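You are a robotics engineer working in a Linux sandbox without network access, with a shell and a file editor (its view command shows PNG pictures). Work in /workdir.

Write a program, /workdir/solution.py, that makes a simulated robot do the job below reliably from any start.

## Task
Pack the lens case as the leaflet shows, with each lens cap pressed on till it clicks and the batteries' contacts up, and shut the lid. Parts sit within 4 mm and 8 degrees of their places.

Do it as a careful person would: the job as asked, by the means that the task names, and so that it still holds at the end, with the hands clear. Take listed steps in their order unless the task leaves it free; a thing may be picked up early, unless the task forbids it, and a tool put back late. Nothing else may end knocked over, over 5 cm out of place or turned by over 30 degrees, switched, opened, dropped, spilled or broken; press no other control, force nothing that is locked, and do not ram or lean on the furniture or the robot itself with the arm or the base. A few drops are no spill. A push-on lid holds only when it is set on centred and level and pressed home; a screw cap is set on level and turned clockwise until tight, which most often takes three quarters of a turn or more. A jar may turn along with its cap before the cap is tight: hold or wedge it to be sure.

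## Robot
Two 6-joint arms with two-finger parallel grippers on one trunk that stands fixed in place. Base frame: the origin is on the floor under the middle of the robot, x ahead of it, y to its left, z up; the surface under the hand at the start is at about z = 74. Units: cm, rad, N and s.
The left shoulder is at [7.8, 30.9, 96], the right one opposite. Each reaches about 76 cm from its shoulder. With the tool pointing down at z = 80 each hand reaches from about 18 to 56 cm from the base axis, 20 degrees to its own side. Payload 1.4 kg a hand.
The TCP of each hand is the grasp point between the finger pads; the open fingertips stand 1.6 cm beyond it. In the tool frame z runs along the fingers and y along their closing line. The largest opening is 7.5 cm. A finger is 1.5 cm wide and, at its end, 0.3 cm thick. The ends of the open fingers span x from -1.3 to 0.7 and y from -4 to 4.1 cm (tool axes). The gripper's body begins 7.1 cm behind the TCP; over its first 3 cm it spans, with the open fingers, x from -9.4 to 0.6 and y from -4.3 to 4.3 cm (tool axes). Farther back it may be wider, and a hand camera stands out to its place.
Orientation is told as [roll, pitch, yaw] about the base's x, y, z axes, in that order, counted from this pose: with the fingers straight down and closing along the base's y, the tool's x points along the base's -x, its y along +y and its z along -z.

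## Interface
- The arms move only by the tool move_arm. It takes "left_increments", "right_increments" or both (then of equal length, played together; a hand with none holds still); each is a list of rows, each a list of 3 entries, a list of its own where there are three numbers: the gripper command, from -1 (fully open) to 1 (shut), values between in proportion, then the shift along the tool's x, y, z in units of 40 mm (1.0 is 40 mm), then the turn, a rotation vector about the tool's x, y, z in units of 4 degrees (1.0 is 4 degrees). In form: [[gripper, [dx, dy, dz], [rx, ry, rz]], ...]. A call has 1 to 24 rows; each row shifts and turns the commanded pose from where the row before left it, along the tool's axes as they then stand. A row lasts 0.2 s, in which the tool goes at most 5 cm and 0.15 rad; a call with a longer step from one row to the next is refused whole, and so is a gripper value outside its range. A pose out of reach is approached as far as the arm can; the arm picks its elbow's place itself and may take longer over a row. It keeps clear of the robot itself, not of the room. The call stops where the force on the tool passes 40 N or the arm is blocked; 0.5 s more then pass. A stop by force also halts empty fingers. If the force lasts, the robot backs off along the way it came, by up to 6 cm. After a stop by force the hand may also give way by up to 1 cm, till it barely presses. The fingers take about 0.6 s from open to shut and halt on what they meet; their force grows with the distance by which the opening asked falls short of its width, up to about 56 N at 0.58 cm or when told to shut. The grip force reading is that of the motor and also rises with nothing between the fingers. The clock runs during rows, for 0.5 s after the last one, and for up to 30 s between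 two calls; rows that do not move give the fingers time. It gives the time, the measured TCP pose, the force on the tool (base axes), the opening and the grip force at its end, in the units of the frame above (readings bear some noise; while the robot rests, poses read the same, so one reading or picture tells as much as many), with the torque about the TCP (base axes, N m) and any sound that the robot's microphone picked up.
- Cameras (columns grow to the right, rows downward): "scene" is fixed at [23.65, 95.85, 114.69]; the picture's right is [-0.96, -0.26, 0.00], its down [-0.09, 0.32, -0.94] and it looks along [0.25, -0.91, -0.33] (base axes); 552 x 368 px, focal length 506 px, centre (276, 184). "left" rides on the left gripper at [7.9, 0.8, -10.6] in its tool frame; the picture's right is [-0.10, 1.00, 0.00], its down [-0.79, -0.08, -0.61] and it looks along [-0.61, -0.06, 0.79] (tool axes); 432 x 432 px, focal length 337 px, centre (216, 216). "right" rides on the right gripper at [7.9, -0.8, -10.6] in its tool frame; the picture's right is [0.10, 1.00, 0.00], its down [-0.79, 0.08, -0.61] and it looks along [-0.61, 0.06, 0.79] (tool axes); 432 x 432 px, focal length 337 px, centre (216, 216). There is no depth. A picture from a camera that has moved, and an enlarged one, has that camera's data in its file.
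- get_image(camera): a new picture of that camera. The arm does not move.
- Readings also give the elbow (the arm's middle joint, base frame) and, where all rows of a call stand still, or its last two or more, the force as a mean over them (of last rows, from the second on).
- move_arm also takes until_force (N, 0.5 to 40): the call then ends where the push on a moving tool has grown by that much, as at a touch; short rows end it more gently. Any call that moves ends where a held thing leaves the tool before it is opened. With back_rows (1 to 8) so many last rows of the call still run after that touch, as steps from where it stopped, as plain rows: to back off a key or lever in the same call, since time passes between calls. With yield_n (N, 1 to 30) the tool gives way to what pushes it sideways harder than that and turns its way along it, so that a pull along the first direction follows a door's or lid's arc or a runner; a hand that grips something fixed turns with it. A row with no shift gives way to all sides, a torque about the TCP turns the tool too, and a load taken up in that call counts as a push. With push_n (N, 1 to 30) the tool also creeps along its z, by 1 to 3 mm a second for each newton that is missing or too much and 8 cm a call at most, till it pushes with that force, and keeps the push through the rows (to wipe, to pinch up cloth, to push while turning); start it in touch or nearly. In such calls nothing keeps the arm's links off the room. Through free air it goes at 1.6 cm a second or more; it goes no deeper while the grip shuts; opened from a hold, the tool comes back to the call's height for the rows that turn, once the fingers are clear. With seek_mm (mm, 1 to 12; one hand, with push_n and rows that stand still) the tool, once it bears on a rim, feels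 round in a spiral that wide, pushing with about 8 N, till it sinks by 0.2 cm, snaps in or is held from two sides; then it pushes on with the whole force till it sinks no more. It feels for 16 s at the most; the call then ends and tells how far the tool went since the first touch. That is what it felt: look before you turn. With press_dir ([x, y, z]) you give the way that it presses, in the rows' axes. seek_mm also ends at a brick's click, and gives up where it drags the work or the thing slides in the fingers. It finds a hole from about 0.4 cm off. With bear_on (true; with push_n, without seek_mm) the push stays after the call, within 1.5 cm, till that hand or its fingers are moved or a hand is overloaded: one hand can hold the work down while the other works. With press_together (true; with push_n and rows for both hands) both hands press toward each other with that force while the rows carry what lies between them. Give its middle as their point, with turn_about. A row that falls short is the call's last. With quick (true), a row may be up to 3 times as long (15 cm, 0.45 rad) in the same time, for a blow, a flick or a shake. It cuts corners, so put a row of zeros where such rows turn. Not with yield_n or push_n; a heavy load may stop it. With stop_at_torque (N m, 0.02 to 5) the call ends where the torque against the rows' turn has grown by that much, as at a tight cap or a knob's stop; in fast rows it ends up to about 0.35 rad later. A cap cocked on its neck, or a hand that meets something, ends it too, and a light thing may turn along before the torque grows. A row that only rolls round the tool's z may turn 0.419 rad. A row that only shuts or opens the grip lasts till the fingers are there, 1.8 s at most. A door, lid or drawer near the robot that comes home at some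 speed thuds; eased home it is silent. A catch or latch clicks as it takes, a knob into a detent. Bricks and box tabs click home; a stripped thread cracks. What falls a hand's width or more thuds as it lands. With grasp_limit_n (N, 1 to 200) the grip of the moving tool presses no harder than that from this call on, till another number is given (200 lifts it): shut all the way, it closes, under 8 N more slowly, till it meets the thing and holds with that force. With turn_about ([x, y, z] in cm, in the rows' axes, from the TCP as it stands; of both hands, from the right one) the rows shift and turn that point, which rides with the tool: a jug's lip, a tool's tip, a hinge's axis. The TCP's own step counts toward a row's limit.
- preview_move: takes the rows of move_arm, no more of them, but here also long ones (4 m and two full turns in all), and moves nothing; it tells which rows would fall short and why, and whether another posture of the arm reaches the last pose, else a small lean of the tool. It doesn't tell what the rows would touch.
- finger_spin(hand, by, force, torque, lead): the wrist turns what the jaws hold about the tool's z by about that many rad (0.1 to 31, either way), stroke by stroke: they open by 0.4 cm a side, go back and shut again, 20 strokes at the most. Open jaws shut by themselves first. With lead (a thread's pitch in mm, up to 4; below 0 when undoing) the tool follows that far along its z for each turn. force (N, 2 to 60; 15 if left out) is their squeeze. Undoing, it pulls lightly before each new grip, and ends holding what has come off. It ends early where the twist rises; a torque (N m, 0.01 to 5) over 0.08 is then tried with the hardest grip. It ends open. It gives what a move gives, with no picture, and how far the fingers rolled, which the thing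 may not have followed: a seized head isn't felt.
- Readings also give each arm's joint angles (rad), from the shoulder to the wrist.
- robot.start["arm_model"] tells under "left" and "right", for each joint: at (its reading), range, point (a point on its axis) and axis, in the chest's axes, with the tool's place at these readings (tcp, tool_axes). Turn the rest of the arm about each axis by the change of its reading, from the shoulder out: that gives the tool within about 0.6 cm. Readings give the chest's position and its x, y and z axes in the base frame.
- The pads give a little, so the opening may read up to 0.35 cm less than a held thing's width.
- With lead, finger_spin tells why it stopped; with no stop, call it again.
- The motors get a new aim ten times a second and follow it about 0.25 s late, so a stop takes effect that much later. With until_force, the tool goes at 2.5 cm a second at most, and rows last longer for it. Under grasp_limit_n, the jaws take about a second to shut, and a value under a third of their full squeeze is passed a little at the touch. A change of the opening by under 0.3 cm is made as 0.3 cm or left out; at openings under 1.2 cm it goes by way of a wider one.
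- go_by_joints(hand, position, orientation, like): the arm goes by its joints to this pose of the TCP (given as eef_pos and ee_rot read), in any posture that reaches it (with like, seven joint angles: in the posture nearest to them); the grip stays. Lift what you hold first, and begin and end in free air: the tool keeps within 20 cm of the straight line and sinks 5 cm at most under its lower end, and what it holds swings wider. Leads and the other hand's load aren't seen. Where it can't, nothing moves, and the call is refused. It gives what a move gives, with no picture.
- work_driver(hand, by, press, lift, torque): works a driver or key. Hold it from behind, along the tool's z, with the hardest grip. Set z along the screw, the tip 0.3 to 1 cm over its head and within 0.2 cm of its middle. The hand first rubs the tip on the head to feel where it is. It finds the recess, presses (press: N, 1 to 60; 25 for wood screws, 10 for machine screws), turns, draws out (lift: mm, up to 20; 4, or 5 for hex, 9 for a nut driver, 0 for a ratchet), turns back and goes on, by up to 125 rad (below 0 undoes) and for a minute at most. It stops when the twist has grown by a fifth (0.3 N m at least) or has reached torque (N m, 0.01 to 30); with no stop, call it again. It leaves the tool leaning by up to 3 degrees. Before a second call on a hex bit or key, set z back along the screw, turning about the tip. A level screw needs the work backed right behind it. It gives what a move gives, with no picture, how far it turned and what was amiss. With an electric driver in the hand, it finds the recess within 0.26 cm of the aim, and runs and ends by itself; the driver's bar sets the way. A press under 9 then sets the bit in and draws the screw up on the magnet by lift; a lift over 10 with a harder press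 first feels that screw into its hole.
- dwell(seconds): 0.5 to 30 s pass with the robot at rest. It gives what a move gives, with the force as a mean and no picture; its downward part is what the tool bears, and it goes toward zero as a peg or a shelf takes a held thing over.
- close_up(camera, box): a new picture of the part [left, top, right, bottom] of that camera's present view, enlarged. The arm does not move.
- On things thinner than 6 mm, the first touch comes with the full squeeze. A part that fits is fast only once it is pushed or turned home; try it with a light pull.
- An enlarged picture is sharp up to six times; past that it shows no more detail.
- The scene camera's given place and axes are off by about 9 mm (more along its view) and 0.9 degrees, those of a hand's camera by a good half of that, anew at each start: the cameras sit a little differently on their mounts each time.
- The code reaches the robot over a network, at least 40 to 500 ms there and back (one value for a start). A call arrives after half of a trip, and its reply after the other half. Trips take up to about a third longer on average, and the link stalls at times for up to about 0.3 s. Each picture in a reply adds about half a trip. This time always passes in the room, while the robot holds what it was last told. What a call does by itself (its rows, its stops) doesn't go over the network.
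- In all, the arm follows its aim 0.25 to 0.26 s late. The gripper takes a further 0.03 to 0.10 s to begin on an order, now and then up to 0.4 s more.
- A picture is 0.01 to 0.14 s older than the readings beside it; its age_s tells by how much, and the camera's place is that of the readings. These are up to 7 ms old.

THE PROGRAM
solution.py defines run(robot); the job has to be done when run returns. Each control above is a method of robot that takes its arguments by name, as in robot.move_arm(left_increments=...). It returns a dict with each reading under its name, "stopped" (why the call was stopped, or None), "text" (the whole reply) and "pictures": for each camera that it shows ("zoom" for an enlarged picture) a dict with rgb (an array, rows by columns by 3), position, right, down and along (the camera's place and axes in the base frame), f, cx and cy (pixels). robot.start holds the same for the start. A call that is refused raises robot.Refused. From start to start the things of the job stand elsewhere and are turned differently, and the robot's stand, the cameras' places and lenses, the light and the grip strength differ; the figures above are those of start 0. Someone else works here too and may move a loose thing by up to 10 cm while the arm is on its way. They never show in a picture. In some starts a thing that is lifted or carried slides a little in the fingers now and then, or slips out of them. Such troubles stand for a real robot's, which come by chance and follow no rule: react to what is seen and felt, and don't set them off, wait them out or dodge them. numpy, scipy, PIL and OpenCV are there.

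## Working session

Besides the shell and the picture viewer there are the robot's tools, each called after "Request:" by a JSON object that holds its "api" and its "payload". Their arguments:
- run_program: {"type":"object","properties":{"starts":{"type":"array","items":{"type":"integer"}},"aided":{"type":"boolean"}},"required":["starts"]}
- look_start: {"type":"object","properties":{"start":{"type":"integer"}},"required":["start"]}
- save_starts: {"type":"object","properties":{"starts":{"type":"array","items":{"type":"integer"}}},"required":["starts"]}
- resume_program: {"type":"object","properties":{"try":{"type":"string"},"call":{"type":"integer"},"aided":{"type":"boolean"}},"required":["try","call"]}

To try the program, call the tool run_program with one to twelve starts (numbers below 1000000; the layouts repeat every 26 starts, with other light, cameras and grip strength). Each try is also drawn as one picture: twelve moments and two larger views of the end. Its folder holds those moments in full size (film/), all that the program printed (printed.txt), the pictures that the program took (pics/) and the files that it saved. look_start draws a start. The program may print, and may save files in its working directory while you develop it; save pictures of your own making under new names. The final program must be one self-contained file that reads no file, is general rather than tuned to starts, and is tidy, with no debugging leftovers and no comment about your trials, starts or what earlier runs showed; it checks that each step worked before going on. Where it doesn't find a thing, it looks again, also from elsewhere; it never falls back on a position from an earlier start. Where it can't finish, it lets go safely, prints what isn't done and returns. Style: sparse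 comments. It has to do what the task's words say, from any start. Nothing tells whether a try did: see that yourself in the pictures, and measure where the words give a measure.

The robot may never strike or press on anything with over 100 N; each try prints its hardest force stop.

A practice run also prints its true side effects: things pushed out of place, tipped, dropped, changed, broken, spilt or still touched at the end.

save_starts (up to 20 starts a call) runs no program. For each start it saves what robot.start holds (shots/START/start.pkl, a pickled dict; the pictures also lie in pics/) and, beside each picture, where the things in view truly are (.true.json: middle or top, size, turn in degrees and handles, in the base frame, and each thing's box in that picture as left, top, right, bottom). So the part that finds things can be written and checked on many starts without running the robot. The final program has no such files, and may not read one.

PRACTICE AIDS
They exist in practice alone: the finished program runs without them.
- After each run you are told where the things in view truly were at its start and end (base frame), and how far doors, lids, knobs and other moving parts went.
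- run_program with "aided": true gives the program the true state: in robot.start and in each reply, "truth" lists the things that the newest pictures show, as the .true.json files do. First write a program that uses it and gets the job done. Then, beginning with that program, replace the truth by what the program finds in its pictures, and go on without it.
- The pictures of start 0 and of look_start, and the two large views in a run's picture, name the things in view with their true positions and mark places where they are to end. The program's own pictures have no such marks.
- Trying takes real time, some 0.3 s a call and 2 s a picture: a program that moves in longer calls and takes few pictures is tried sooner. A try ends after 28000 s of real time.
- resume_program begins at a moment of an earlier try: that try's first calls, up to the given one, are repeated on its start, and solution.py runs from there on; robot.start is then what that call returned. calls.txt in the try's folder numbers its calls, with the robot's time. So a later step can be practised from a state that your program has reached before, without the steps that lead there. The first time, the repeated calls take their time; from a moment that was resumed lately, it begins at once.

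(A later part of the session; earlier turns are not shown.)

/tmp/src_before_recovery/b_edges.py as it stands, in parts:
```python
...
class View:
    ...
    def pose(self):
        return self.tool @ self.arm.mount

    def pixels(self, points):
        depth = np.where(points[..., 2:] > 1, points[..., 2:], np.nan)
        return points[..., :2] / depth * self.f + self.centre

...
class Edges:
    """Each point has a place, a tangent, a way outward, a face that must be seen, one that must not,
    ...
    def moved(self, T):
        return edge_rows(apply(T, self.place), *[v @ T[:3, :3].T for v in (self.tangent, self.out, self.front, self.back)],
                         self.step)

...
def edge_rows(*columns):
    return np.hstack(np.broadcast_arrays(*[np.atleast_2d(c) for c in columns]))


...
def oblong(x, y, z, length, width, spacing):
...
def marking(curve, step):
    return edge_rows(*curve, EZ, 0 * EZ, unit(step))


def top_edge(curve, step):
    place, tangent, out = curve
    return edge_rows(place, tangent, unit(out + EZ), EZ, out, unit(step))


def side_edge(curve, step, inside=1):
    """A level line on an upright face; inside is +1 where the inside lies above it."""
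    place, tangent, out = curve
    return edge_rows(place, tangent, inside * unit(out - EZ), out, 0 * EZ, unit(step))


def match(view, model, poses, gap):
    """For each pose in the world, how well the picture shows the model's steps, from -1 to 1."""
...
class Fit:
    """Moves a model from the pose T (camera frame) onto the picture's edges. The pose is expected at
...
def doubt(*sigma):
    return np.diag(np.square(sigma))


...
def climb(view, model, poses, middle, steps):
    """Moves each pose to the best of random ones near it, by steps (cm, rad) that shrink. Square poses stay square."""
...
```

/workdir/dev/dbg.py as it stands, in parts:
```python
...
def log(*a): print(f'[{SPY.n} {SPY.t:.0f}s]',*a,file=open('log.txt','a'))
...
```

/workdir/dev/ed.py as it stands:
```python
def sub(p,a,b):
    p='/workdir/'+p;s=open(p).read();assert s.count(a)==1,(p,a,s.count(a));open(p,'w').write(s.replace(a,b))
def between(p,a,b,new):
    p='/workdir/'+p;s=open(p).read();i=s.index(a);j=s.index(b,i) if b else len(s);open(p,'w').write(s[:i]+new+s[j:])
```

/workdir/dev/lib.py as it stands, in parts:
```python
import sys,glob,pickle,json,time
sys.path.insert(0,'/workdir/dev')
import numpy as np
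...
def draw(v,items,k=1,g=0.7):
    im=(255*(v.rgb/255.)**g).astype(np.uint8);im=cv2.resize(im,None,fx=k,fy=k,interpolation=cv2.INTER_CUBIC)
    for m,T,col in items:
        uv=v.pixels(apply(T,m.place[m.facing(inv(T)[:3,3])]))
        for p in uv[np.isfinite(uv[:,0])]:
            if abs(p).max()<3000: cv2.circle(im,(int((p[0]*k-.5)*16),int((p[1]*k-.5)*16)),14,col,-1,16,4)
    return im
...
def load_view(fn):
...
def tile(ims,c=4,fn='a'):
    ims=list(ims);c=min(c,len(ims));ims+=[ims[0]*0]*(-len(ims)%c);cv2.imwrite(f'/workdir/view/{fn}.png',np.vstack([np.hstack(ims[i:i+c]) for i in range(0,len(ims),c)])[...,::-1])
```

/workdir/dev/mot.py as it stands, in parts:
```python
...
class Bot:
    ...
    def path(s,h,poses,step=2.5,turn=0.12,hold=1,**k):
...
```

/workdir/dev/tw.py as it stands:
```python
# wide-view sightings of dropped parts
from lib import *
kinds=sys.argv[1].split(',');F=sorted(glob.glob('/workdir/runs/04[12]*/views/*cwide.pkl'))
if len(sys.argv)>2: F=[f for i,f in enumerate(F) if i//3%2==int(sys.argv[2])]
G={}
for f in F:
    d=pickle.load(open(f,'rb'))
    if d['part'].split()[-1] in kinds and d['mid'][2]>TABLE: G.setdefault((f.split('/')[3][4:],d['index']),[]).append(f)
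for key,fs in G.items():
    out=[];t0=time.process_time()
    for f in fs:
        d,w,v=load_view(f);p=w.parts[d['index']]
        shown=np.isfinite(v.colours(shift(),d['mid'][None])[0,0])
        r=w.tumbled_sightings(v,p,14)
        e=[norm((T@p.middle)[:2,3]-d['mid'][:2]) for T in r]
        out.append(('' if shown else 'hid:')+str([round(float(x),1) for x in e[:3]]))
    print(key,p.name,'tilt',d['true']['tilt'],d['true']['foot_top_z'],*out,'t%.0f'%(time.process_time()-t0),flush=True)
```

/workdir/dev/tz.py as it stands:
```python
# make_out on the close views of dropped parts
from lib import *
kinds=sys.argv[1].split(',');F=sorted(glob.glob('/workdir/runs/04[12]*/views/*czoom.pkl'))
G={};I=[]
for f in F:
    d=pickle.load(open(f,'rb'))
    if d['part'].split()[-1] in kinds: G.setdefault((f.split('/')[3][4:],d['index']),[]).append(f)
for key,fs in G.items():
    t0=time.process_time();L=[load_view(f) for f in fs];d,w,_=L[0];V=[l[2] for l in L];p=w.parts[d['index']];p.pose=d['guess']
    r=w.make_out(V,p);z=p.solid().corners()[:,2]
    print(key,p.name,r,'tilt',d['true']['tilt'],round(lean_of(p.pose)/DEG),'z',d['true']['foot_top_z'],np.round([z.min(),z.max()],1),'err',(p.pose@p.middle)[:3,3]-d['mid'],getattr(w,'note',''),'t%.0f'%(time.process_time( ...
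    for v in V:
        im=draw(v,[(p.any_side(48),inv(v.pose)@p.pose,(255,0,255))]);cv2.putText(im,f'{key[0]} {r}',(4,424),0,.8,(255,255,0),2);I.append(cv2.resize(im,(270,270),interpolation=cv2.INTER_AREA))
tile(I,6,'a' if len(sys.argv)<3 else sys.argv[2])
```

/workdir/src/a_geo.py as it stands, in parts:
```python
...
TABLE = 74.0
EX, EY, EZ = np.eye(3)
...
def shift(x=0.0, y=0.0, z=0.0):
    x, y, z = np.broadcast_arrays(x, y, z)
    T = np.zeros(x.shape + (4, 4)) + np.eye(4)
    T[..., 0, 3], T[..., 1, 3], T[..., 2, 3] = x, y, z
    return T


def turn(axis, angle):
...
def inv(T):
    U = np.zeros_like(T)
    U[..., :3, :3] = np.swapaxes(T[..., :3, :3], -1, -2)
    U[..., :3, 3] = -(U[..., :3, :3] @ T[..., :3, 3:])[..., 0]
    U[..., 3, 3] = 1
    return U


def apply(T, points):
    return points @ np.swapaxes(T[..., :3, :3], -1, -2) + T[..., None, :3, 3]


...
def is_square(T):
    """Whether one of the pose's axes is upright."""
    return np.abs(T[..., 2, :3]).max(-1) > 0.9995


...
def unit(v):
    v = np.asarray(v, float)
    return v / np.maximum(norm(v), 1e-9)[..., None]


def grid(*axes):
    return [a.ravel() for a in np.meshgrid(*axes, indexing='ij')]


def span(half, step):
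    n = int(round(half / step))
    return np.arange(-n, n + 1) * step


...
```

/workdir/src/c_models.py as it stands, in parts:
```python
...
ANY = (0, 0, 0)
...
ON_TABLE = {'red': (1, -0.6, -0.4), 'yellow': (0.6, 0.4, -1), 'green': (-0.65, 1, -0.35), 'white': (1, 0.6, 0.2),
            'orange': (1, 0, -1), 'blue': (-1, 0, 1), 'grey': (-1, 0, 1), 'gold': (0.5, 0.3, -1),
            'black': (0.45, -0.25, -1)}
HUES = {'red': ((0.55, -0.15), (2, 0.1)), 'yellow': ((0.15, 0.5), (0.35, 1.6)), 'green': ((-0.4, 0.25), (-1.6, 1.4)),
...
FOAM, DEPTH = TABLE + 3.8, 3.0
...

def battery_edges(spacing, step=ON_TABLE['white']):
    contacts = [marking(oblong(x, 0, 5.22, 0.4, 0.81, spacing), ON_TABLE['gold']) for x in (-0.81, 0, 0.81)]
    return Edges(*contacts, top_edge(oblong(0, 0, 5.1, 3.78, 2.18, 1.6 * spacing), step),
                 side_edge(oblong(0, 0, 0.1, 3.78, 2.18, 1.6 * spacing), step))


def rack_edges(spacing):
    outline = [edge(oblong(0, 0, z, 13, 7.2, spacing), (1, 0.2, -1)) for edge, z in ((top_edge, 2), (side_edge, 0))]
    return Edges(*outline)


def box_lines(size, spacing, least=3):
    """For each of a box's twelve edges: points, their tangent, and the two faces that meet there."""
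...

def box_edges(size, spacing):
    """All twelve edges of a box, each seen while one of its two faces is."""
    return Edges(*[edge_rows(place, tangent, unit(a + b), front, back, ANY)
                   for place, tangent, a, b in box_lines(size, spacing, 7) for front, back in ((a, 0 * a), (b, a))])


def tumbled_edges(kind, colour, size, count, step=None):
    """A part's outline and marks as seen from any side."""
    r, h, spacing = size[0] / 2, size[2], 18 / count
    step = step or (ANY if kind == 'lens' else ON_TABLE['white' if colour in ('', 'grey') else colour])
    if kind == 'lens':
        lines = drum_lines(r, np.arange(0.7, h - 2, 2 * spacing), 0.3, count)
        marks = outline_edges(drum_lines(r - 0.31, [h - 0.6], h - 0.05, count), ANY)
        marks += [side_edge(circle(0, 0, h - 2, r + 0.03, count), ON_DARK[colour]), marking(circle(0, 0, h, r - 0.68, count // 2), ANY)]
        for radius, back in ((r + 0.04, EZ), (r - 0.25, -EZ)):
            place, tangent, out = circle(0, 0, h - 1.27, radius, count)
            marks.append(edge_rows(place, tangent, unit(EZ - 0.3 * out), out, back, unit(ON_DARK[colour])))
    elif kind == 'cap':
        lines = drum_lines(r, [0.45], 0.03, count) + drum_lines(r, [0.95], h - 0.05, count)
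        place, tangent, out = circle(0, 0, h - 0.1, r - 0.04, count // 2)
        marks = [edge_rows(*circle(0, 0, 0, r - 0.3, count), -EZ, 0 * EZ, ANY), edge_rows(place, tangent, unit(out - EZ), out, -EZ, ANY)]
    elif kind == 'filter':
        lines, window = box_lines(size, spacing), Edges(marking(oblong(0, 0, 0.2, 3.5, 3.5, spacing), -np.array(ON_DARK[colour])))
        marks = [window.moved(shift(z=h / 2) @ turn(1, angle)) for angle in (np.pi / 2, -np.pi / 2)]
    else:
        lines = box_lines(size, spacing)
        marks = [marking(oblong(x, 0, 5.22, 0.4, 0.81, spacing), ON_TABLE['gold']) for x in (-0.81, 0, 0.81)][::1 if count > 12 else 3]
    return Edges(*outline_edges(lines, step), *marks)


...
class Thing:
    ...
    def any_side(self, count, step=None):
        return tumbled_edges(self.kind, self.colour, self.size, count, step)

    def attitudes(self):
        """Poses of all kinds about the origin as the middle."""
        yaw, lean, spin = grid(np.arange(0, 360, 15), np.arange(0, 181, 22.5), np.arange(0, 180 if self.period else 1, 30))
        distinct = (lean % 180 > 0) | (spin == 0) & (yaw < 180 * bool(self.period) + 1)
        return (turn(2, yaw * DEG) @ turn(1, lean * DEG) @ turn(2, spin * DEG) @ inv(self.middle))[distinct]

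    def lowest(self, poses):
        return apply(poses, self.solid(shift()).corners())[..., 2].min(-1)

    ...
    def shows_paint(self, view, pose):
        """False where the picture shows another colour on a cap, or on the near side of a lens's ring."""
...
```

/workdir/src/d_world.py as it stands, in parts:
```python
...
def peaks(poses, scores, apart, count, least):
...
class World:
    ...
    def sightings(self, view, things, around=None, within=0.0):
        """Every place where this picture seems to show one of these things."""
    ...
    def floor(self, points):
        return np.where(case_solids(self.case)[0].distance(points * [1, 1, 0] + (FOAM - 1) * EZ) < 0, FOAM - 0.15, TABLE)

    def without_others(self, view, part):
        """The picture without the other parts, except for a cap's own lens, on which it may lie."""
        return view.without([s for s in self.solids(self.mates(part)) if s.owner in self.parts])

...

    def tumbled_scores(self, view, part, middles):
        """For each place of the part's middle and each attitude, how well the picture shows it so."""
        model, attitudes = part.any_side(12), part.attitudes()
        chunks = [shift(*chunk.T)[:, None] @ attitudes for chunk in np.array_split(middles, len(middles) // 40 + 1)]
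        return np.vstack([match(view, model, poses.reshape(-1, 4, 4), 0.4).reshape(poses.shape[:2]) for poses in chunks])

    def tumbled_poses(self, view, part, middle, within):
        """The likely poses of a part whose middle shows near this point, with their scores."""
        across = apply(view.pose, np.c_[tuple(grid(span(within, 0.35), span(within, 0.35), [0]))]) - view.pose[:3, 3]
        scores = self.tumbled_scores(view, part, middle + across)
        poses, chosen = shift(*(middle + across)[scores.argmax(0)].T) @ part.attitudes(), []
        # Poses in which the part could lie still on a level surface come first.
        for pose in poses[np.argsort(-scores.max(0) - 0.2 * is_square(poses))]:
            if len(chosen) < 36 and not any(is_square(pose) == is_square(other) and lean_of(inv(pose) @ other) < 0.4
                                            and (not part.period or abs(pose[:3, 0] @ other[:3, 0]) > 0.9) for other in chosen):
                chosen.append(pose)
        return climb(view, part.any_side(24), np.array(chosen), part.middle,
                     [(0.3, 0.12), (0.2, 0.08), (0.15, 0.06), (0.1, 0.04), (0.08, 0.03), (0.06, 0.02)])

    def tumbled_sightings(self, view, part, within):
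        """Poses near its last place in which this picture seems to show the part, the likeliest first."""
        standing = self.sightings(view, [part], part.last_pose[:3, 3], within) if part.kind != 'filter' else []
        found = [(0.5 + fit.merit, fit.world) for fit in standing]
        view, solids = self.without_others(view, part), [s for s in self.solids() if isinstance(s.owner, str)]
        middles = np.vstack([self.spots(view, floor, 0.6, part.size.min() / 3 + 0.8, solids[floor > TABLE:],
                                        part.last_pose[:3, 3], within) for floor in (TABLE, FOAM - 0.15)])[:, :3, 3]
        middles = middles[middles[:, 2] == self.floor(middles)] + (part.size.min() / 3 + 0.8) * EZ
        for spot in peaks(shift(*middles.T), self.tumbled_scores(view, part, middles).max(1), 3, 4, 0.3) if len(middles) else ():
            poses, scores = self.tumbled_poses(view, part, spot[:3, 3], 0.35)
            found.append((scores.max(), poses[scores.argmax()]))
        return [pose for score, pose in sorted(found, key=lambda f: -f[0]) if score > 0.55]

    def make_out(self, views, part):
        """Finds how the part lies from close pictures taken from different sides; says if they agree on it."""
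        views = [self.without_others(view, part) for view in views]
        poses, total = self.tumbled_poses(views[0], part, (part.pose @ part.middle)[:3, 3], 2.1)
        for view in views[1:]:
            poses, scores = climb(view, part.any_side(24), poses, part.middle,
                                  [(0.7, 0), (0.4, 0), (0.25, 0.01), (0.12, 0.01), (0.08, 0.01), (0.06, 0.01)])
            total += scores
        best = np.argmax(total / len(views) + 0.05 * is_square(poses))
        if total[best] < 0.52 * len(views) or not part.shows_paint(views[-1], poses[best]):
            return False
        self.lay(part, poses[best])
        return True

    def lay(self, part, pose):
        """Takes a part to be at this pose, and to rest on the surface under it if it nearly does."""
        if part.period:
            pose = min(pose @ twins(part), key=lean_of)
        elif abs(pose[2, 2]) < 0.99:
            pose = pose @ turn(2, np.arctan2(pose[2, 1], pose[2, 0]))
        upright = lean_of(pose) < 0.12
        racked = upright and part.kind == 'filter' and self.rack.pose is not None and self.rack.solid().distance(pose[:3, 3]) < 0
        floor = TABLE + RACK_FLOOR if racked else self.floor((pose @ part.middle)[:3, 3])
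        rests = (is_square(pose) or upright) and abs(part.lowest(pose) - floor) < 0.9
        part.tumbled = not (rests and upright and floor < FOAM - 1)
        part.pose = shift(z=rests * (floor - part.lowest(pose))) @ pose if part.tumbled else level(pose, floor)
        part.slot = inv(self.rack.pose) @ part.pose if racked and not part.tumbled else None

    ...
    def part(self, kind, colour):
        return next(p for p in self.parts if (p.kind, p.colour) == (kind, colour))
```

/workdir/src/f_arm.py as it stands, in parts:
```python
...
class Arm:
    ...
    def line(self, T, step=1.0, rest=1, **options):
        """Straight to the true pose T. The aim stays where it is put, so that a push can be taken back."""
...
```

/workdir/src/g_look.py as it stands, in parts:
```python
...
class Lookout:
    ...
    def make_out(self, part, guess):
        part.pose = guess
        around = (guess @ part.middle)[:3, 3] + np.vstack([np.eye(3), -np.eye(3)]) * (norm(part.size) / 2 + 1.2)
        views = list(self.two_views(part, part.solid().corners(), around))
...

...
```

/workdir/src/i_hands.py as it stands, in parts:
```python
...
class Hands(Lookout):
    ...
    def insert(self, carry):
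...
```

View /workdir/view/a.png

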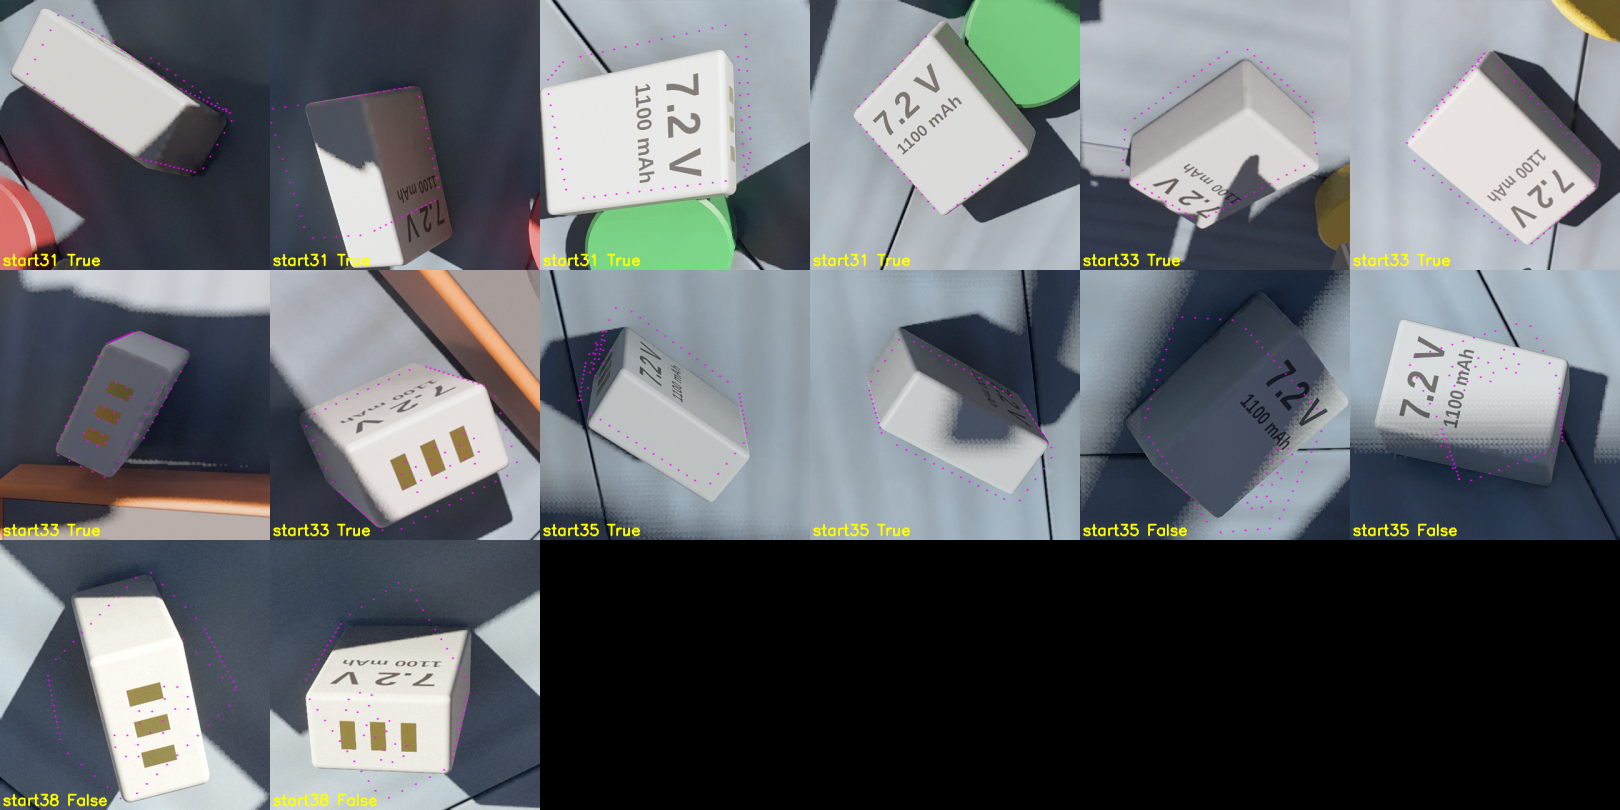

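```bash
cd /workdir; cat > /tmp/e.py <<'E'
import sys;sys.path.insert(0,'/workdir/dev')
from ed import *
sub('src/c_models.py','''    else:
        lines = box_lines(size, spacing)
        marks = [marking(oblong(x, 0, 5.22, 0.4, 0.81, spacing), ON_TABLE['gold']) for x in (-0.81, 0, 0.81)][::1 if count > 12 else 3]
''','''    else:
        return box_edges(size, spacing, 3)
''')
sub('src/c_models.py','def box_edges(size, spacing):','def box_edges(size, spacing, least=7):')
sub('src/c_models.py','in box_lines(size, spacing, 7) for front','in box_lines(size, spacing, least) for front')
E
cp -r src /tmp/src_0430; python /tmp/e.py; cd dev; sed -i 's#/workdir/runs/04\[12\]\*/views/\*czoom.pkl.))#/workdir/runs/04[12]*/views/*czoom.pkl'"'"'))#' tz.py; python tz.py battery a
```

```text
('start31', 11) battery True tilt 90 90 z [74.0, 77.8] [74.  77.8] err [-0.176 -0.133  0.   ]  t5
('start31', 12) battery True tilt 90 91 z [74.0, 77.6] [73.8 77.6] err [-0.078 -0.114 -0.099]  t4
('start33', 11) battery True tilt 90 90 z [74.0, 76.2] [74.  76.2] err [ 0.307 -0.159  0.   ]  t4
('start33', 12) battery True tilt 0 180 z [74.0, 79.2] [73.1 78.3] err [ 0.385 -0.07  -0.928]  t4
('start35', 11) battery True tilt 90 90 z [74.0, 77.8] [74.  77.8] err [ 0.222 -0.425  0.   ]  t3
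('start35', 12) battery True tilt 90 90 z [74.0, 76.2] [74.  76.2] err [0.17  0.518 0.   ]  t4
('start38', 11) battery False tilt 0 0 z [74.0, 79.2] [74.  79.2] err [-0.32  -0.103  0.   ]  t4
```

View /workdir/view/a.png

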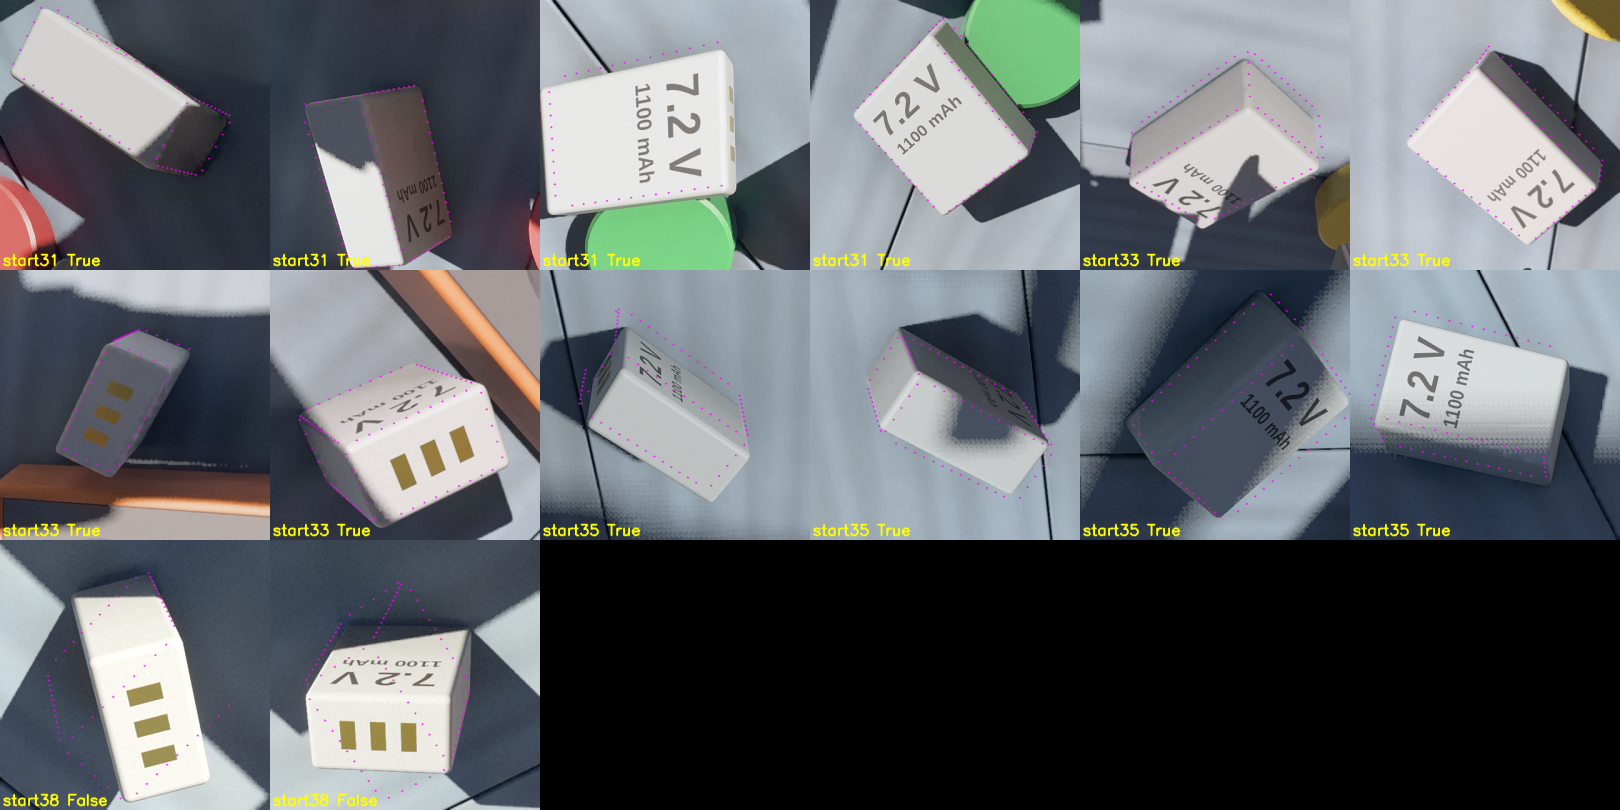

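```bash
cd /workdir/dev; cat > t.py <<'E'
from lib import *
I=[]
for run,idx in(('041_start31',12),('042_start35',12),('042_start33',11)):
    L=[load_view(f) for f in sorted(glob.glob(f'/workdir/runs/{run}/views/*czoom.pkl'))];L=[l for l in L if l[0]['index']==idx]
    d,w,_=L[0];p=w.parts[idx];p.pose=d['guess'];V=[l[2] for l in L];w.make_out(V,p);v=V[-1]
    T=climb(v,p.any_side(48),p.pose[None].repeat(6,0),p.middle,[(.3,.03),(.2,.02),(.1,.02),(.06,.01)]);T=T[0][T[1].argmax()]
    T=Fit(v,p.any_side(48),inv(v.pose)@T,(.2,.1,.06),doubt(.5,.5,.5,.05,.05,.05)).pose
    y=1.1*np.sign(inv(T)[1,3]);z,x=np.meshgrid(np.arange(5.6,-.4,-.0125),np.arange(-2.3,2.3,.0125),indexing='ij')
    uv=v.pixels(apply(T,np.c_[x.ravel(),0*x.ravel()+y,z.ravel()])).reshape(*x.shape,2).astype(np.float32)
    im=cv2.remap(v.rgb,uv[...,0]-.5,uv[...,1]-.5,1)
    for k in range(0,6): cv2.line(im,(0,int((5.6-k)*80)),(30,int((5.6-k)*80)),(255,0,0));cv2.putText(im,str(k),(32,int((5.6-k)*80)),0,.5,(255,0,0))
    I.append(im)
tile(I)
E
python t.py
```

```text
(no output)
```

View /workdir/view/a.png

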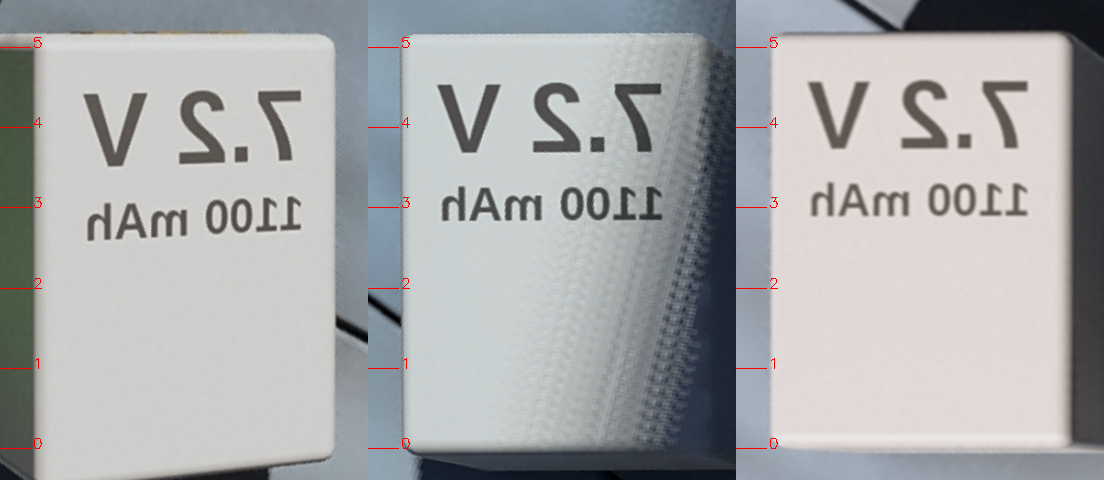

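```bash
cd /workdir; cat > /tmp/e.py <<'E'
import sys;sys.path.insert(0,'/workdir/dev')
from ed import *
between('src/c_models.py','def battery_edges(','def rack_edges','''def contact_edges(spacing):
    return [marking(oblong(x, 0, 5.22, 0.4, 0.81, spacing), ON_TABLE['gold']) for x in (-0.81, 0, 0.81)]


def battery_edges(spacing, step=ON_TABLE['white']):
    return Edges(*contact_edges(spacing), top_edge(oblong(0, 0, 5.1, 3.78, 2.18, 1.6 * spacing), step),
                 side_edge(oblong(0, 0, 0.1, 3.78, 2.18, 1.6 * spacing), step))


def battery_marks():
    """What tells a battery's ends apart: the contacts, and two lines of print near them on each broad face."""
    x, face, z = grid(span(1.3, 0.1), (-1, 1), (3.02, 4.12))
    return Edges(*contact_edges(0.2), edge_rows(np.c_[x, 1.1 * face, z], EZ, EX, face[:, None] * EY, 0 * EZ, ANY))


''')
between('src/d_world.py','    def tumbled_scores(','    def tumbled_poses','''    def tumbled_scores(self, view, part, middles, attitudes):
        """For each place of the part's middle and each attitude, how well the picture shows it so."""
        model = part.any_side(12)
        chunks = [shift(*chunk.T)[:, None] @ attitudes for chunk in np.array_split(middles, len(middles) // 40 + 1)]
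        return np.vstack([match(view, model, poses.reshape(-1, 4, 4), 0.4).reshape(poses.shape[:2]) for poses in chunks])

''')
sub('src/d_world.py','self.tumbled_scores(view, part, middle + across)','self.tumbled_scores(view, part, middle + across, part.attitudes())')
sub('src/d_world.py','''        for spot in peaks(shift(*middles.T), self.tumbled_scores(view, part, middles).max(1), 3, 4, 0.3) if len(middles) else ():
''','''        attitudes = part.attitudes()[is_square(part.attitudes()) | (not part.period)]
        rough = self.tumbled_scores(view, part, middles, attitudes).max(1) if len(middles) else np.zeros(0)
        for spot in peaks(shift(*middles.T), rough, 3, 6, 0.3):
''')
between('src/d_world.py','        for view in views[1:]:\n            poses, scores = climb','    def lay(','''        found = [poses]
        for view in views[1:]:
            poses, scores = climb(view, part.any_side(24), poses, part.middle,
                                  [(0.7, 0), (0.4, 0), (0.25, 0.01), (0.12, 0.01), (0.08, 0.01), (0.06, 0.01)])
            found, total = found + [poses], total + scores
        best = np.argmax(total / len(views) + 0.05 * is_square(poses))
        pose, marked = poses[best], True
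        if part.kind == 'battery':
            ends = part.middle @ turn(0, np.array([0, np.pi])) @ inv(part.middle)
            marks = sum(match(view, battery_marks(), seen[best] @ ends, 0.07) for view, seen in zip(views, found))
            pose, marked = pose @ ends[marks.argmax()], marks.max() > 0.15
            self.note=marks,total[best]
        if total[best] < 0.52 * len(views) or not (marked and part.shows_paint(views[-1], pose)):
            return False
        self.lay(part, pose)
        return True

''')
E
python /tmp/e.py; cd dev; sed -i 's/^        shown=np/        for o in w.parts:\n            if o is not p and o.pose is not None and norm((o.pose@o.middle)[:2,3]-d["mid"][:2])<1: o.pose=None\n        shown=np/' tw.py; sed -i 's/p.pose=d\[.guess.\]$/p.pose=d["guess"]\n    for o in w.parts:\n        if o is not p and o.pose is not None and norm((o.pose@o.middle)[:2,3]-d["mid"][:2])<1: o.pose=None/' tz.py; python tz.py battery a & timeout 500 python tw.py battery; wait
```

```text
('start31', 11) battery True tilt 90 90 z [74.0, 77.8] [74.  77.8] err [-0.176 -0.133  0.   ] (array([-0.053,  0.343]), np.float64(1.4943680240240864)) t10
('start31', 12) battery True tilt 90 91 z [74.0, 77.6] [73.8 77.6] err [-0.078 -0.114 -0.099] (array([0.213, 0.   ]), np.float64(1.467410958839658)) t7
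('start33', 11) battery True tilt 90 90 z [74.0, 76.2] [74.  76.2] err [ 0.307 -0.159  0.   ] (array([ 1.111, -0.08 ]), np.float64(1.298988959843225)) t9
('start31', 11) battery tilt 90 [74.0, 77.8] [7.1, 14.8, 18.9] [11.4, 15.4] [7.2, 11.2, 14.0] t29
('start33', 12) battery True tilt 0 0 z [74.0, 79.2] [73.1 78.3] err [ 0.385 -0.07  -0.928] (array([-0.074,  1.524]), np.float64(1.4472624116269832)) t7
('start35', 11) battery True tilt 90 90 z [74.0, 77.8] [74.  77.8] err [ 0.222 -0.425  0.   ] (array([-0.173,  0.3  ]), np.float64(1.2064652382743815)) t6
('start35', 12) battery True tilt 90 90 z [74.0, 76.2] [74.  76.2] err [0.17  0.518 0.   ] (array([-0.055,  1.012]), np.float64(1.2157004566776322)) t10
('start38', 11) battery True tilt 0 0 z [74.0, 79.2] [74.  79.2] err [-0.135 -0.235  0.   ] (array([1.737, 0.104]), np.float64(1.5430342128383994)) t10
('start31', 12) battery tilt 90 [74.0, 77.6] [2.6, 2.9, 18.1] [2.5, 4.9] [21.4, 6.3, 20.8] t31
('start33', 11) battery tilt 90 [74.0, 76.2] [3.3, 19.3, 0.5] [14.4, 0.4, 19.3] [4.5, 18.6, 19.9] t22
('start33', 12) battery tilt 0 [74.0, 79.2] [0.3, 10.7, 3.8] [0.3, 13.1] [0.2, 10.3, 12.6] t22
('start35', 11) battery tilt 90 [74.0, 77.8] [0.6] [16.0, 14.6, 18.6] [] t22
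('start35', 12) battery tilt 90 [74.0, 76.2] [0.5] [3.2] [1.9, 1.1] t25
('start38', 11) battery tilt 0 [74.0, 79.2] [0.5, 20.5, 20.9] [0.4, 4.2, 2.2] [0.2, 21.2, 3.8] t23
```

```bash
cd /workdir; cat > /tmp/e.py <<'E'
import sys;sys.path.insert(0,'/workdir/dev')
from ed import *
sub('src/c_models.py','''        return box_edges(size, spacing, 3)
''','''        lines, marks = box_lines(size - 0.06, spacing), [box_edges(size - 0.06, spacing, 3).rows]
''')
sub('src/c_models.py',"ON_TABLE['white' if colour in ('', 'grey') else colour])","ON_TABLE['neutral' if colour in ('', 'grey') else colour])")
sub('src/c_models.py',"'black': (0.45, -0.25, -1)}","'black': (0.45, -0.25, -1), 'neutral': (0.86, 0, -1)}")
E
python /tmp/e.py; cd dev; timeout 550 python tw.py filter 1 > /tmp/o1 & timeout 500 python tw.py battery; python tz.py battery; wait; cat /tmp/o1
```

```text
('start31', 11) battery tilt 90 [74.0, 77.8] [7.1] [] [7.2] t48
('start31', 12) battery tilt 90 [74.0, 77.6] [] [] [] t43
('start33', 11) battery tilt 90 [74.0, 76.2] [21.7] [] [] t42
('start33', 12) battery tilt 0 [74.0, 79.2] [0.3] [0.3] [0.2] t40
('start35', 11) battery tilt 90 [74.0, 77.8] [] [] [] t34
('start35', 12) battery tilt 90 [74.0, 76.2] [] [3.2] [1.9] t32
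('start38', 11) battery tilt 0 [74.0, 79.2] [0.5] [0.4] [0.2] t30
('start31', 11) battery False tilt 90 0 z [74.0, 77.8] [73.3 78.5] err [0.334 1.    0.   ] (array([ 0.372, -0.039]), np.float64(1.0097872137876105)) t8
('start31', 12) battery False tilt 90 0 z [74.0, 77.6] [73.2 78.4] err [-0.188  0.246  0.   ] (array([0.192, 0.   ]), np.float64(0.7661338506925017)) t7
('start33', 11) battery False tilt 90 0 z [74.0, 76.2] [72.5 77.7] err [-0.268 -0.397  0.   ] (array([ 1.177, -0.063]), np.float64(0.9470641648045475)) t8
('start33', 12) battery False tilt 0 0 z [74.0, 79.2] [74.  79.2] err [-0.089  0.525  0.   ] (array([-0.068,  0.025]), np.float64(0.9838276490809643)) t8
('start35', 11) battery True tilt 90 90 z [74.0, 77.8] [74.  77.8] err [0.111 0.024 0.   ] (array([ 0.258, -0.181]), np.float64(1.0607077215307286)) t7
('start35', 12) battery False tilt 90 0 z [74.0, 76.2] [72.5 77.7] err [ 0.519 -0.005  0.   ] (array([-0.064,  0.91 ]), np.float64(0.9865053265548305)) t8
('start38', 11) battery True tilt 0 0 z [74.0, 79.2] [74.  79.2] err [-0.093 -0.246  0.   ] (array([1.808, 0.038]), np.float64(1.0998544807082182)) t7
('start31', 9) blue filter tilt 90 [74.0, 74.8] [0.3] [0.4] [0.5] t25
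('start33', 9) blue filter tilt 90 [74.0, 74.8] [0.1, 11.8] [] [] t23
('start35', 8) orange filter tilt 0 [74.6, 79.6] hid:[] [] [] t20
('start35', 10) grey filter tilt 90 [74.0, 79.0] [21.9, 22.9, 23.4] hid:[22.0, 20.8] hid:[21.8, 20.0] t27
('start38', 8) orange filter tilt 90 [74.0, 79.0] [2.0] [2.8] [] t24
('start38', 10) grey filter tilt 90 [77.6, 78.4] [7.0, 6.0] [] [] t24
('start44', 9) blue filter tilt 90 [74.0, 74.8] [0.3] [0.1] [] t23
```

```bash
cd /workdir/dev; cat > t.py <<'E'
from lib import *
F=sorted(glob.glob('/workdir/runs/04[12]*/views/*cwide.pkl'));I=[]
for f in F:
    d,w,v=load_view(f)
    if not(d['part']=='battery' and d['true']['tilt']>0 or d['part']=='grey filter') or d['mid'][2]<TABLE: continue
    uv=v.pixels(apply(inv(v.pose),d['mid'][None]))[0]
    if not(0<uv[0]<432 and 0<uv[1]<432): continue
    c=np.nan_to_num(v.log@unit([.86,0,-1]),nan=-.3);g=np.clip((c-np.median(c))*400+100,0,255).astype(np.uint8)
    ims=[cv2.getRectSubPix(x,(130,130),tuple(map(float,uv))) for x in(draw(v,[]),np.dstack([g]*3))]
    I.append(cv2.resize(np.hstack(ims),None,fx=1.25,fy=1.25))
tile(I[:30],5)
E
python t.py
```

```text
(no output)
```

View /workdir/view/a.png

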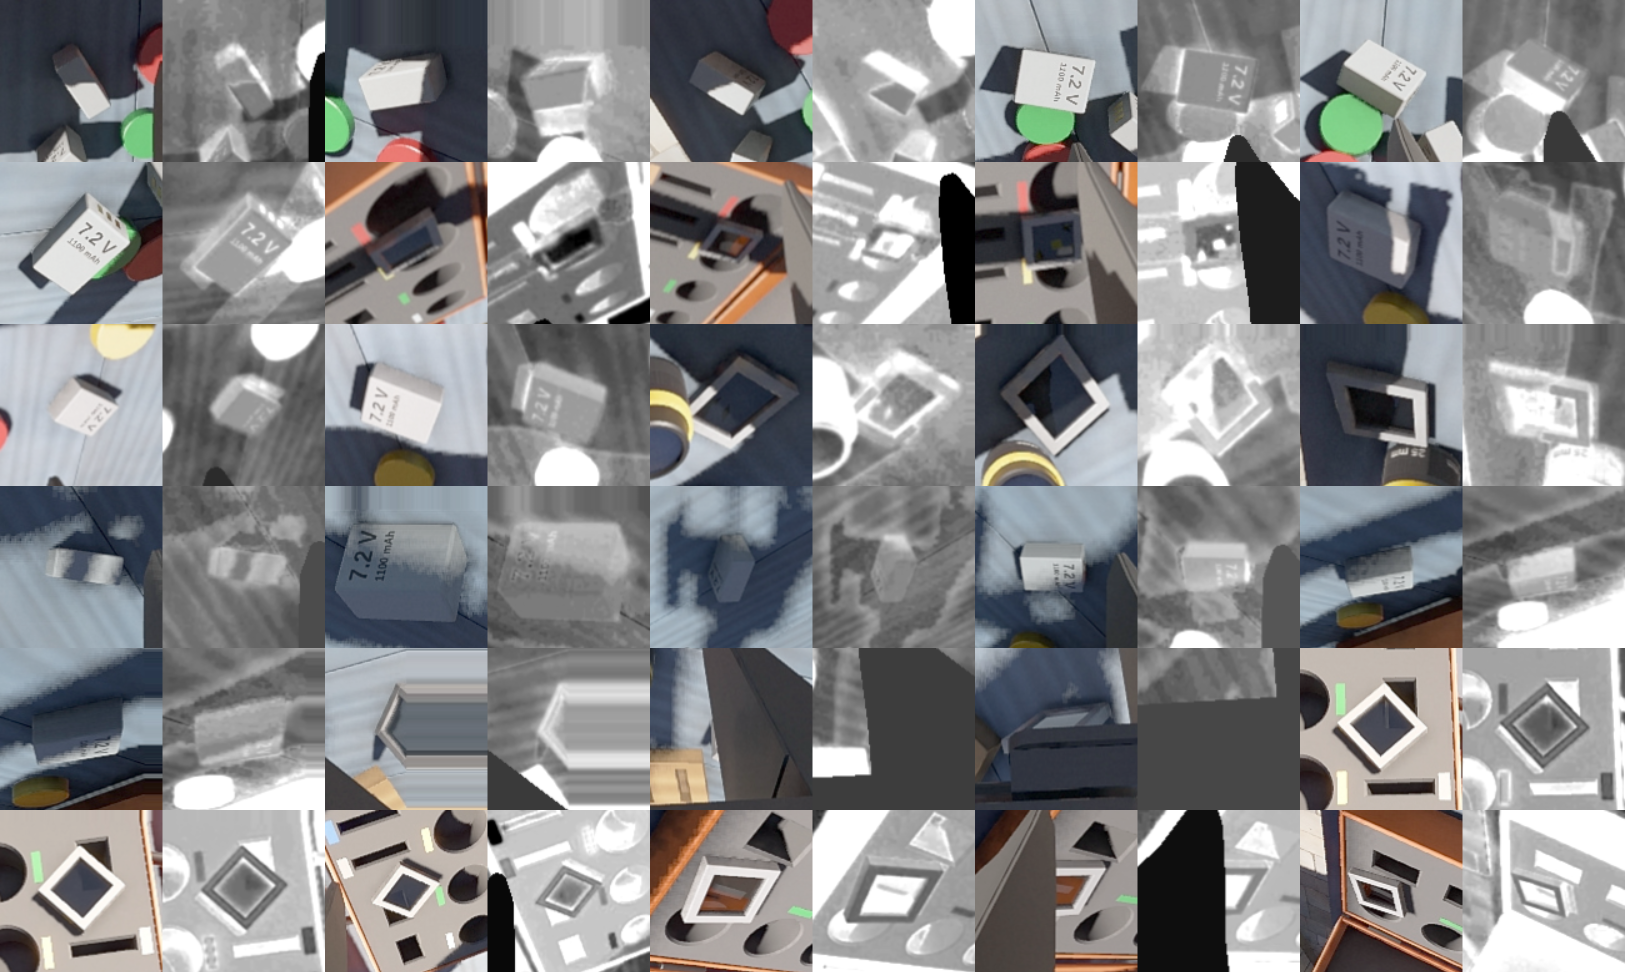

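```bash
cd /workdir; cat > /tmp/e.py <<'E'
import sys;sys.path.insert(0,'/workdir/dev')
from ed import *
sub('src/c_models.py','''        lines, marks = box_lines(size - 0.06, spacing), [box_edges(size - 0.06, spacing, 3).rows]
''','''        return Edges(box_edges(size - 0.06, spacing, 3).moved(shift(z=0.03)))
''')
sub('src/c_models.py',"(ANY if kind == 'lens' else ON_TABLE['neutral' if colour in ('', 'grey') else colour])","(ANY if kind == 'lens' or colour in ('', 'grey') else ON_TABLE[colour])")
sub('src/c_models.py',", 'neutral': (0.86, 0, -1)}","}")
between('src/d_world.py','    def tumbled_sightings(','    def lay(','''    def grounded(self, view, part, poses):
        """The poses moved along the line of sight till the part touches the surface under it."""
        middles = (poses @ part.middle)[..., :3, 3]
        rays = middles - view.pose[:3, 3]
        return shift(*(rays.T * (self.floor(middles) - part.lowest(poses)) / rays.T[2])) @ poses

    def tumbled_sightings(self, view, part, within):
        """Poses near its last place in which this picture seems to show the part, the likeliest first."""
        standing = self.sightings(view, [part], part.last_pose[:3, 3], within) if part.kind != 'filter' else []
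        found = [(0.5 + fit.merit, fit.world) for fit in standing]
        view, solids = self.without_others(view, part), [s for s in self.solids() if isinstance(s.owner, str)]
        spots = np.vstack([self.spots(view, floor, 0.55, part.size.min() / 3 + 0.8, solids[floor > TABLE:],
                                      part.last_pose[:3, 3], within) for floor in (TABLE, FOAM - 0.15)])[:, :3, 3]
        spots, attitudes = spots[spots[:, 2] == self.floor(spots)], part.attitudes()
        attitudes = (shift(z=-part.lowest(attitudes)) @ attitudes)[is_square(attitudes) | (not part.period)]
        if len(spots):
            rough = self.tumbled_scores(view, part, spots, attitudes)
            for middle in peaks(shift(*spots.T) @ attitudes[rough.argmax(1)] @ part.middle, rough.max(1), 3, 6, 0.3):
                poses, scores = self.tumbled_poses(view, part, middle[:3, 3], 0.35)
                found.append((scores.max(), self.grounded(view, part, poses[scores.argmax()])))
        return [pose for score, pose in sorted(found, key=lambda f: -f[0]) if score > 0.5]

    def make_out(self, views, part):
        """Finds how the part lies from close pictures taken from different sides; says if they agree on it."""
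        views = [self.without_others(view, part) for view in views]
        poses, scores = self.tumbled_poses(views[0], part, (part.pose @ part.middle)[:3, 3], 2.1)
        best = np.argsort(-scores)[:18]
        poses = np.vstack([poses, self.grounded(views[0], part, poses[best])])
        found, scores = [poses], [np.r_[scores, scores[best]]]
        for view in views[1:]:
            poses, score = climb(view, part.any_side(24), poses, part.middle,
                                 [(0.7, 0), (0.4, 0), (0.25, 0.01), (0.12, 0.01), (0.08, 0.01), (0.06, 0.01)])
            found, scores = found + [poses], scores + [score]
        merit = (np.mean(scores, 0) + np.min(scores, 0)) / 2
        best = np.argmax(merit + 0.05 * is_square(poses))
        pose, marked = poses[best], True
        self.note=np.array(scores)[:,best]
        if part.kind == 'battery':
            ends = part.middle @ turn(0, np.array([0, np.pi])) @ inv(part.middle)
            marks = sum(match(view, battery_marks(), seen[best] @ ends, 0.07) for view, seen in zip(views, found))
            pose, marked = pose @ ends[marks.argmax()], marks.max() > 0.12
            self.note=marks,self.note
        if merit[best] < 0.48 or not (marked and part.shows_paint(views[-1], pose)):
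            return False
        lower = self.grounded(views[-1], part, pose)
        self.lay(part, lower if is_square(pose) and abs((lower - pose)[2, 3]) < 1.1 else pose)
        return True

''')
E
python /tmp/e.py; cd dev; python tz.py filter b > /tmp/o1 &  cd /workdir/dev; python tz.py battery,cap,lens; wait; cat /tmp/o1
```

```text
('start31', 11) battery True tilt 90 90 z [74.0, 77.8] [74.  77.8] err [-0.16  -0.103  0.   ] (array([-0.032,  0.404]), array([0.586, 0.883])) t10
('start31', 12) battery True tilt 90 90 z [74.0, 77.6] [74.  76.2] err [-0.269 -0.382 -0.7  ] (array([0.146, 0.   ]), array([0.541, 0.812])) t6
('start31', 0) red lens True tilt 0 0 z [74.0, 78.8] [74.  78.8] err [-0.303  0.149  0.   ] [0.868 0.901] t6
('start33', 11) battery True tilt 90 90 z [74.0, 76.2] [74.  76.2] err [ 0.313 -0.251  0.   ] (array([ 1.104, -0.075]), array([0.509, 0.987])) t8
('start33', 12) battery True tilt 0 0 z [74.0, 79.2] [74.  79.2] err [ 0.111 -0.129  0.   ] (array([-0.076,  1.617]), array([0.779, 0.72 ])) t8
('start33', 4) red cap True tilt 0 0 z [74.0, 75.4] [74.  75.4] err [ 0.11  -0.317  0.   ] [0.746 0.88 ] t3
('start33', 2) green lens True tilt 0 0 z [74.0, 79.5] [74.  79.5] err [-0.356  0.086  0.05 ] [0.912 0.763] t5
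('start35', 11) battery True tilt 90 90 z [74.0, 77.8] [74.  77.8] err [ 0.13 -0.1   0.  ] (array([-0.173,  0.316]), array([0.637, 0.721])) t7
('start35', 12) battery True tilt 90 90 z [74.0, 76.2] [74.  76.2] err [0.165 0.142 0.   ] (array([ 0.9 , -0.07]), array([0.607, 0.611])) t7
('start35', 6) green cap True tilt 0 0 z [74.0, 75.4] [74.  75.4] err [-0.13  -0.077  0.   ] [0.877 0.784] t3
('start35', 1) yellow lens True tilt 0 0 z [74.0, 79.2] [74.  79.2] err [-0.279  0.127  0.   ] [0.882 0.844] t5
('start38', 11) battery True tilt 0 0 z [74.0, 79.2] [74.  79.2] err [-0.114 -0.195  0.   ] (array([1.786, 0.039]), array([0.871, 0.81 ])) t7
('start38', 5) yellow cap True tilt 0 0 z [74.0, 75.4] [74.  75.4] err [ 0.242 -0.238  0.   ] [0.775 0.612] t3
('start38', 3) white lens True tilt 90 90 z [73.7, 78.6] [74.  78.3] err [-0.35   0.438 -0.05 ] [0.615 0.535] t6
('start44', 6) green cap True tilt 180 180 z [74.0, 75.4] [74.  75.4] err [ 0.383 -0.322  0.   ] [0.908 0.939] t4
('start44', 2) green lens True tilt 0 0 z [74.0, 79.5] [74.  79.5] err [ 0.011 -0.111  0.05 ] [0.825 0.733] t4
('start31', 8) orange filter True tilt 90 90 z [74.0, 74.8] [74.  74.8] err [-0.22  -0.075  0.   ] [0.976 0.932] t7
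('start31', 9) blue filter True tilt 90 90 z [74.0, 74.8] [74.  74.8] err [-0.252  0.15   0.   ] [0.834 0.901] t5
('start31', 10) grey filter True tilt 90 90 z [77.6, 78.4] [77.6 78.4] err [0.306 0.132 0.05 ] [0.966 0.903] t7
('start33', 8) orange filter True tilt 90 90 z [77.6, 78.4] [77.6 78.4] err [0.107 0.126 0.05 ] [0.855 0.902] t4
('start33', 9) blue filter True tilt 90 90 z [74.0, 74.8] [74.  74.8] err [-0.318  0.106  0.   ] [1.    0.821] t7
('start33', 10) grey filter True tilt 90 90 z [74.0, 74.8] [74.  74.8] err [-0.143  0.035  0.   ] [0.938 0.935] t9
('start35', 8) orange filter False tilt 0 0 z [74.6, 79.6] [74.6 79.6] err [ 0.241 -0.269  0.   ] [0.447 0.551] t4
('start35', 9) blue filter True tilt 90 90 z [74.0, 74.8] [74.  74.8] err [ 0.004 -0.117  0.   ] [0.99  0.881] t5
('start35', 10) grey filter True tilt 90 0 z [74.0, 79.0] [74. 79.] err [0.052 0.037 0.   ] [0.695 0.865] t9
('start38', 8) orange filter True tilt 90 0 z [74.0, 79.0] [74. 79.] err [ 0.183 -0.133  0.   ] [0.634 0.683] t4
('start38', 9) blue filter True tilt 88 90 z [77.6, 78.6] [77.6 78.4] err [-0.169 -0.225 -0.05 ] [0.947 0.954] t5
('start38', 10) grey filter True tilt 90 90 z [77.6, 78.4] [77.6 78.4] err [0.202 0.144 0.05 ] [1. 1.] t8
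('start44', 8) orange filter True tilt 90 90 z [74.0, 74.8] [74.  74.8] err [-0.052 -0.069  0.   ] [0.956 0.97 ] t5
('start44', 9) blue filter True tilt 90 90 z [74.0, 74.8] [74.  74.8] err [-0.462  0.011  0.   ] [0.93  0.991] t4
('start44', 10) grey filter True tilt 90 90 z [77.6, 78.4] [77.6 78.4] err [-0.064 -0.318  0.05 ] [0.87  0.899] t8
```

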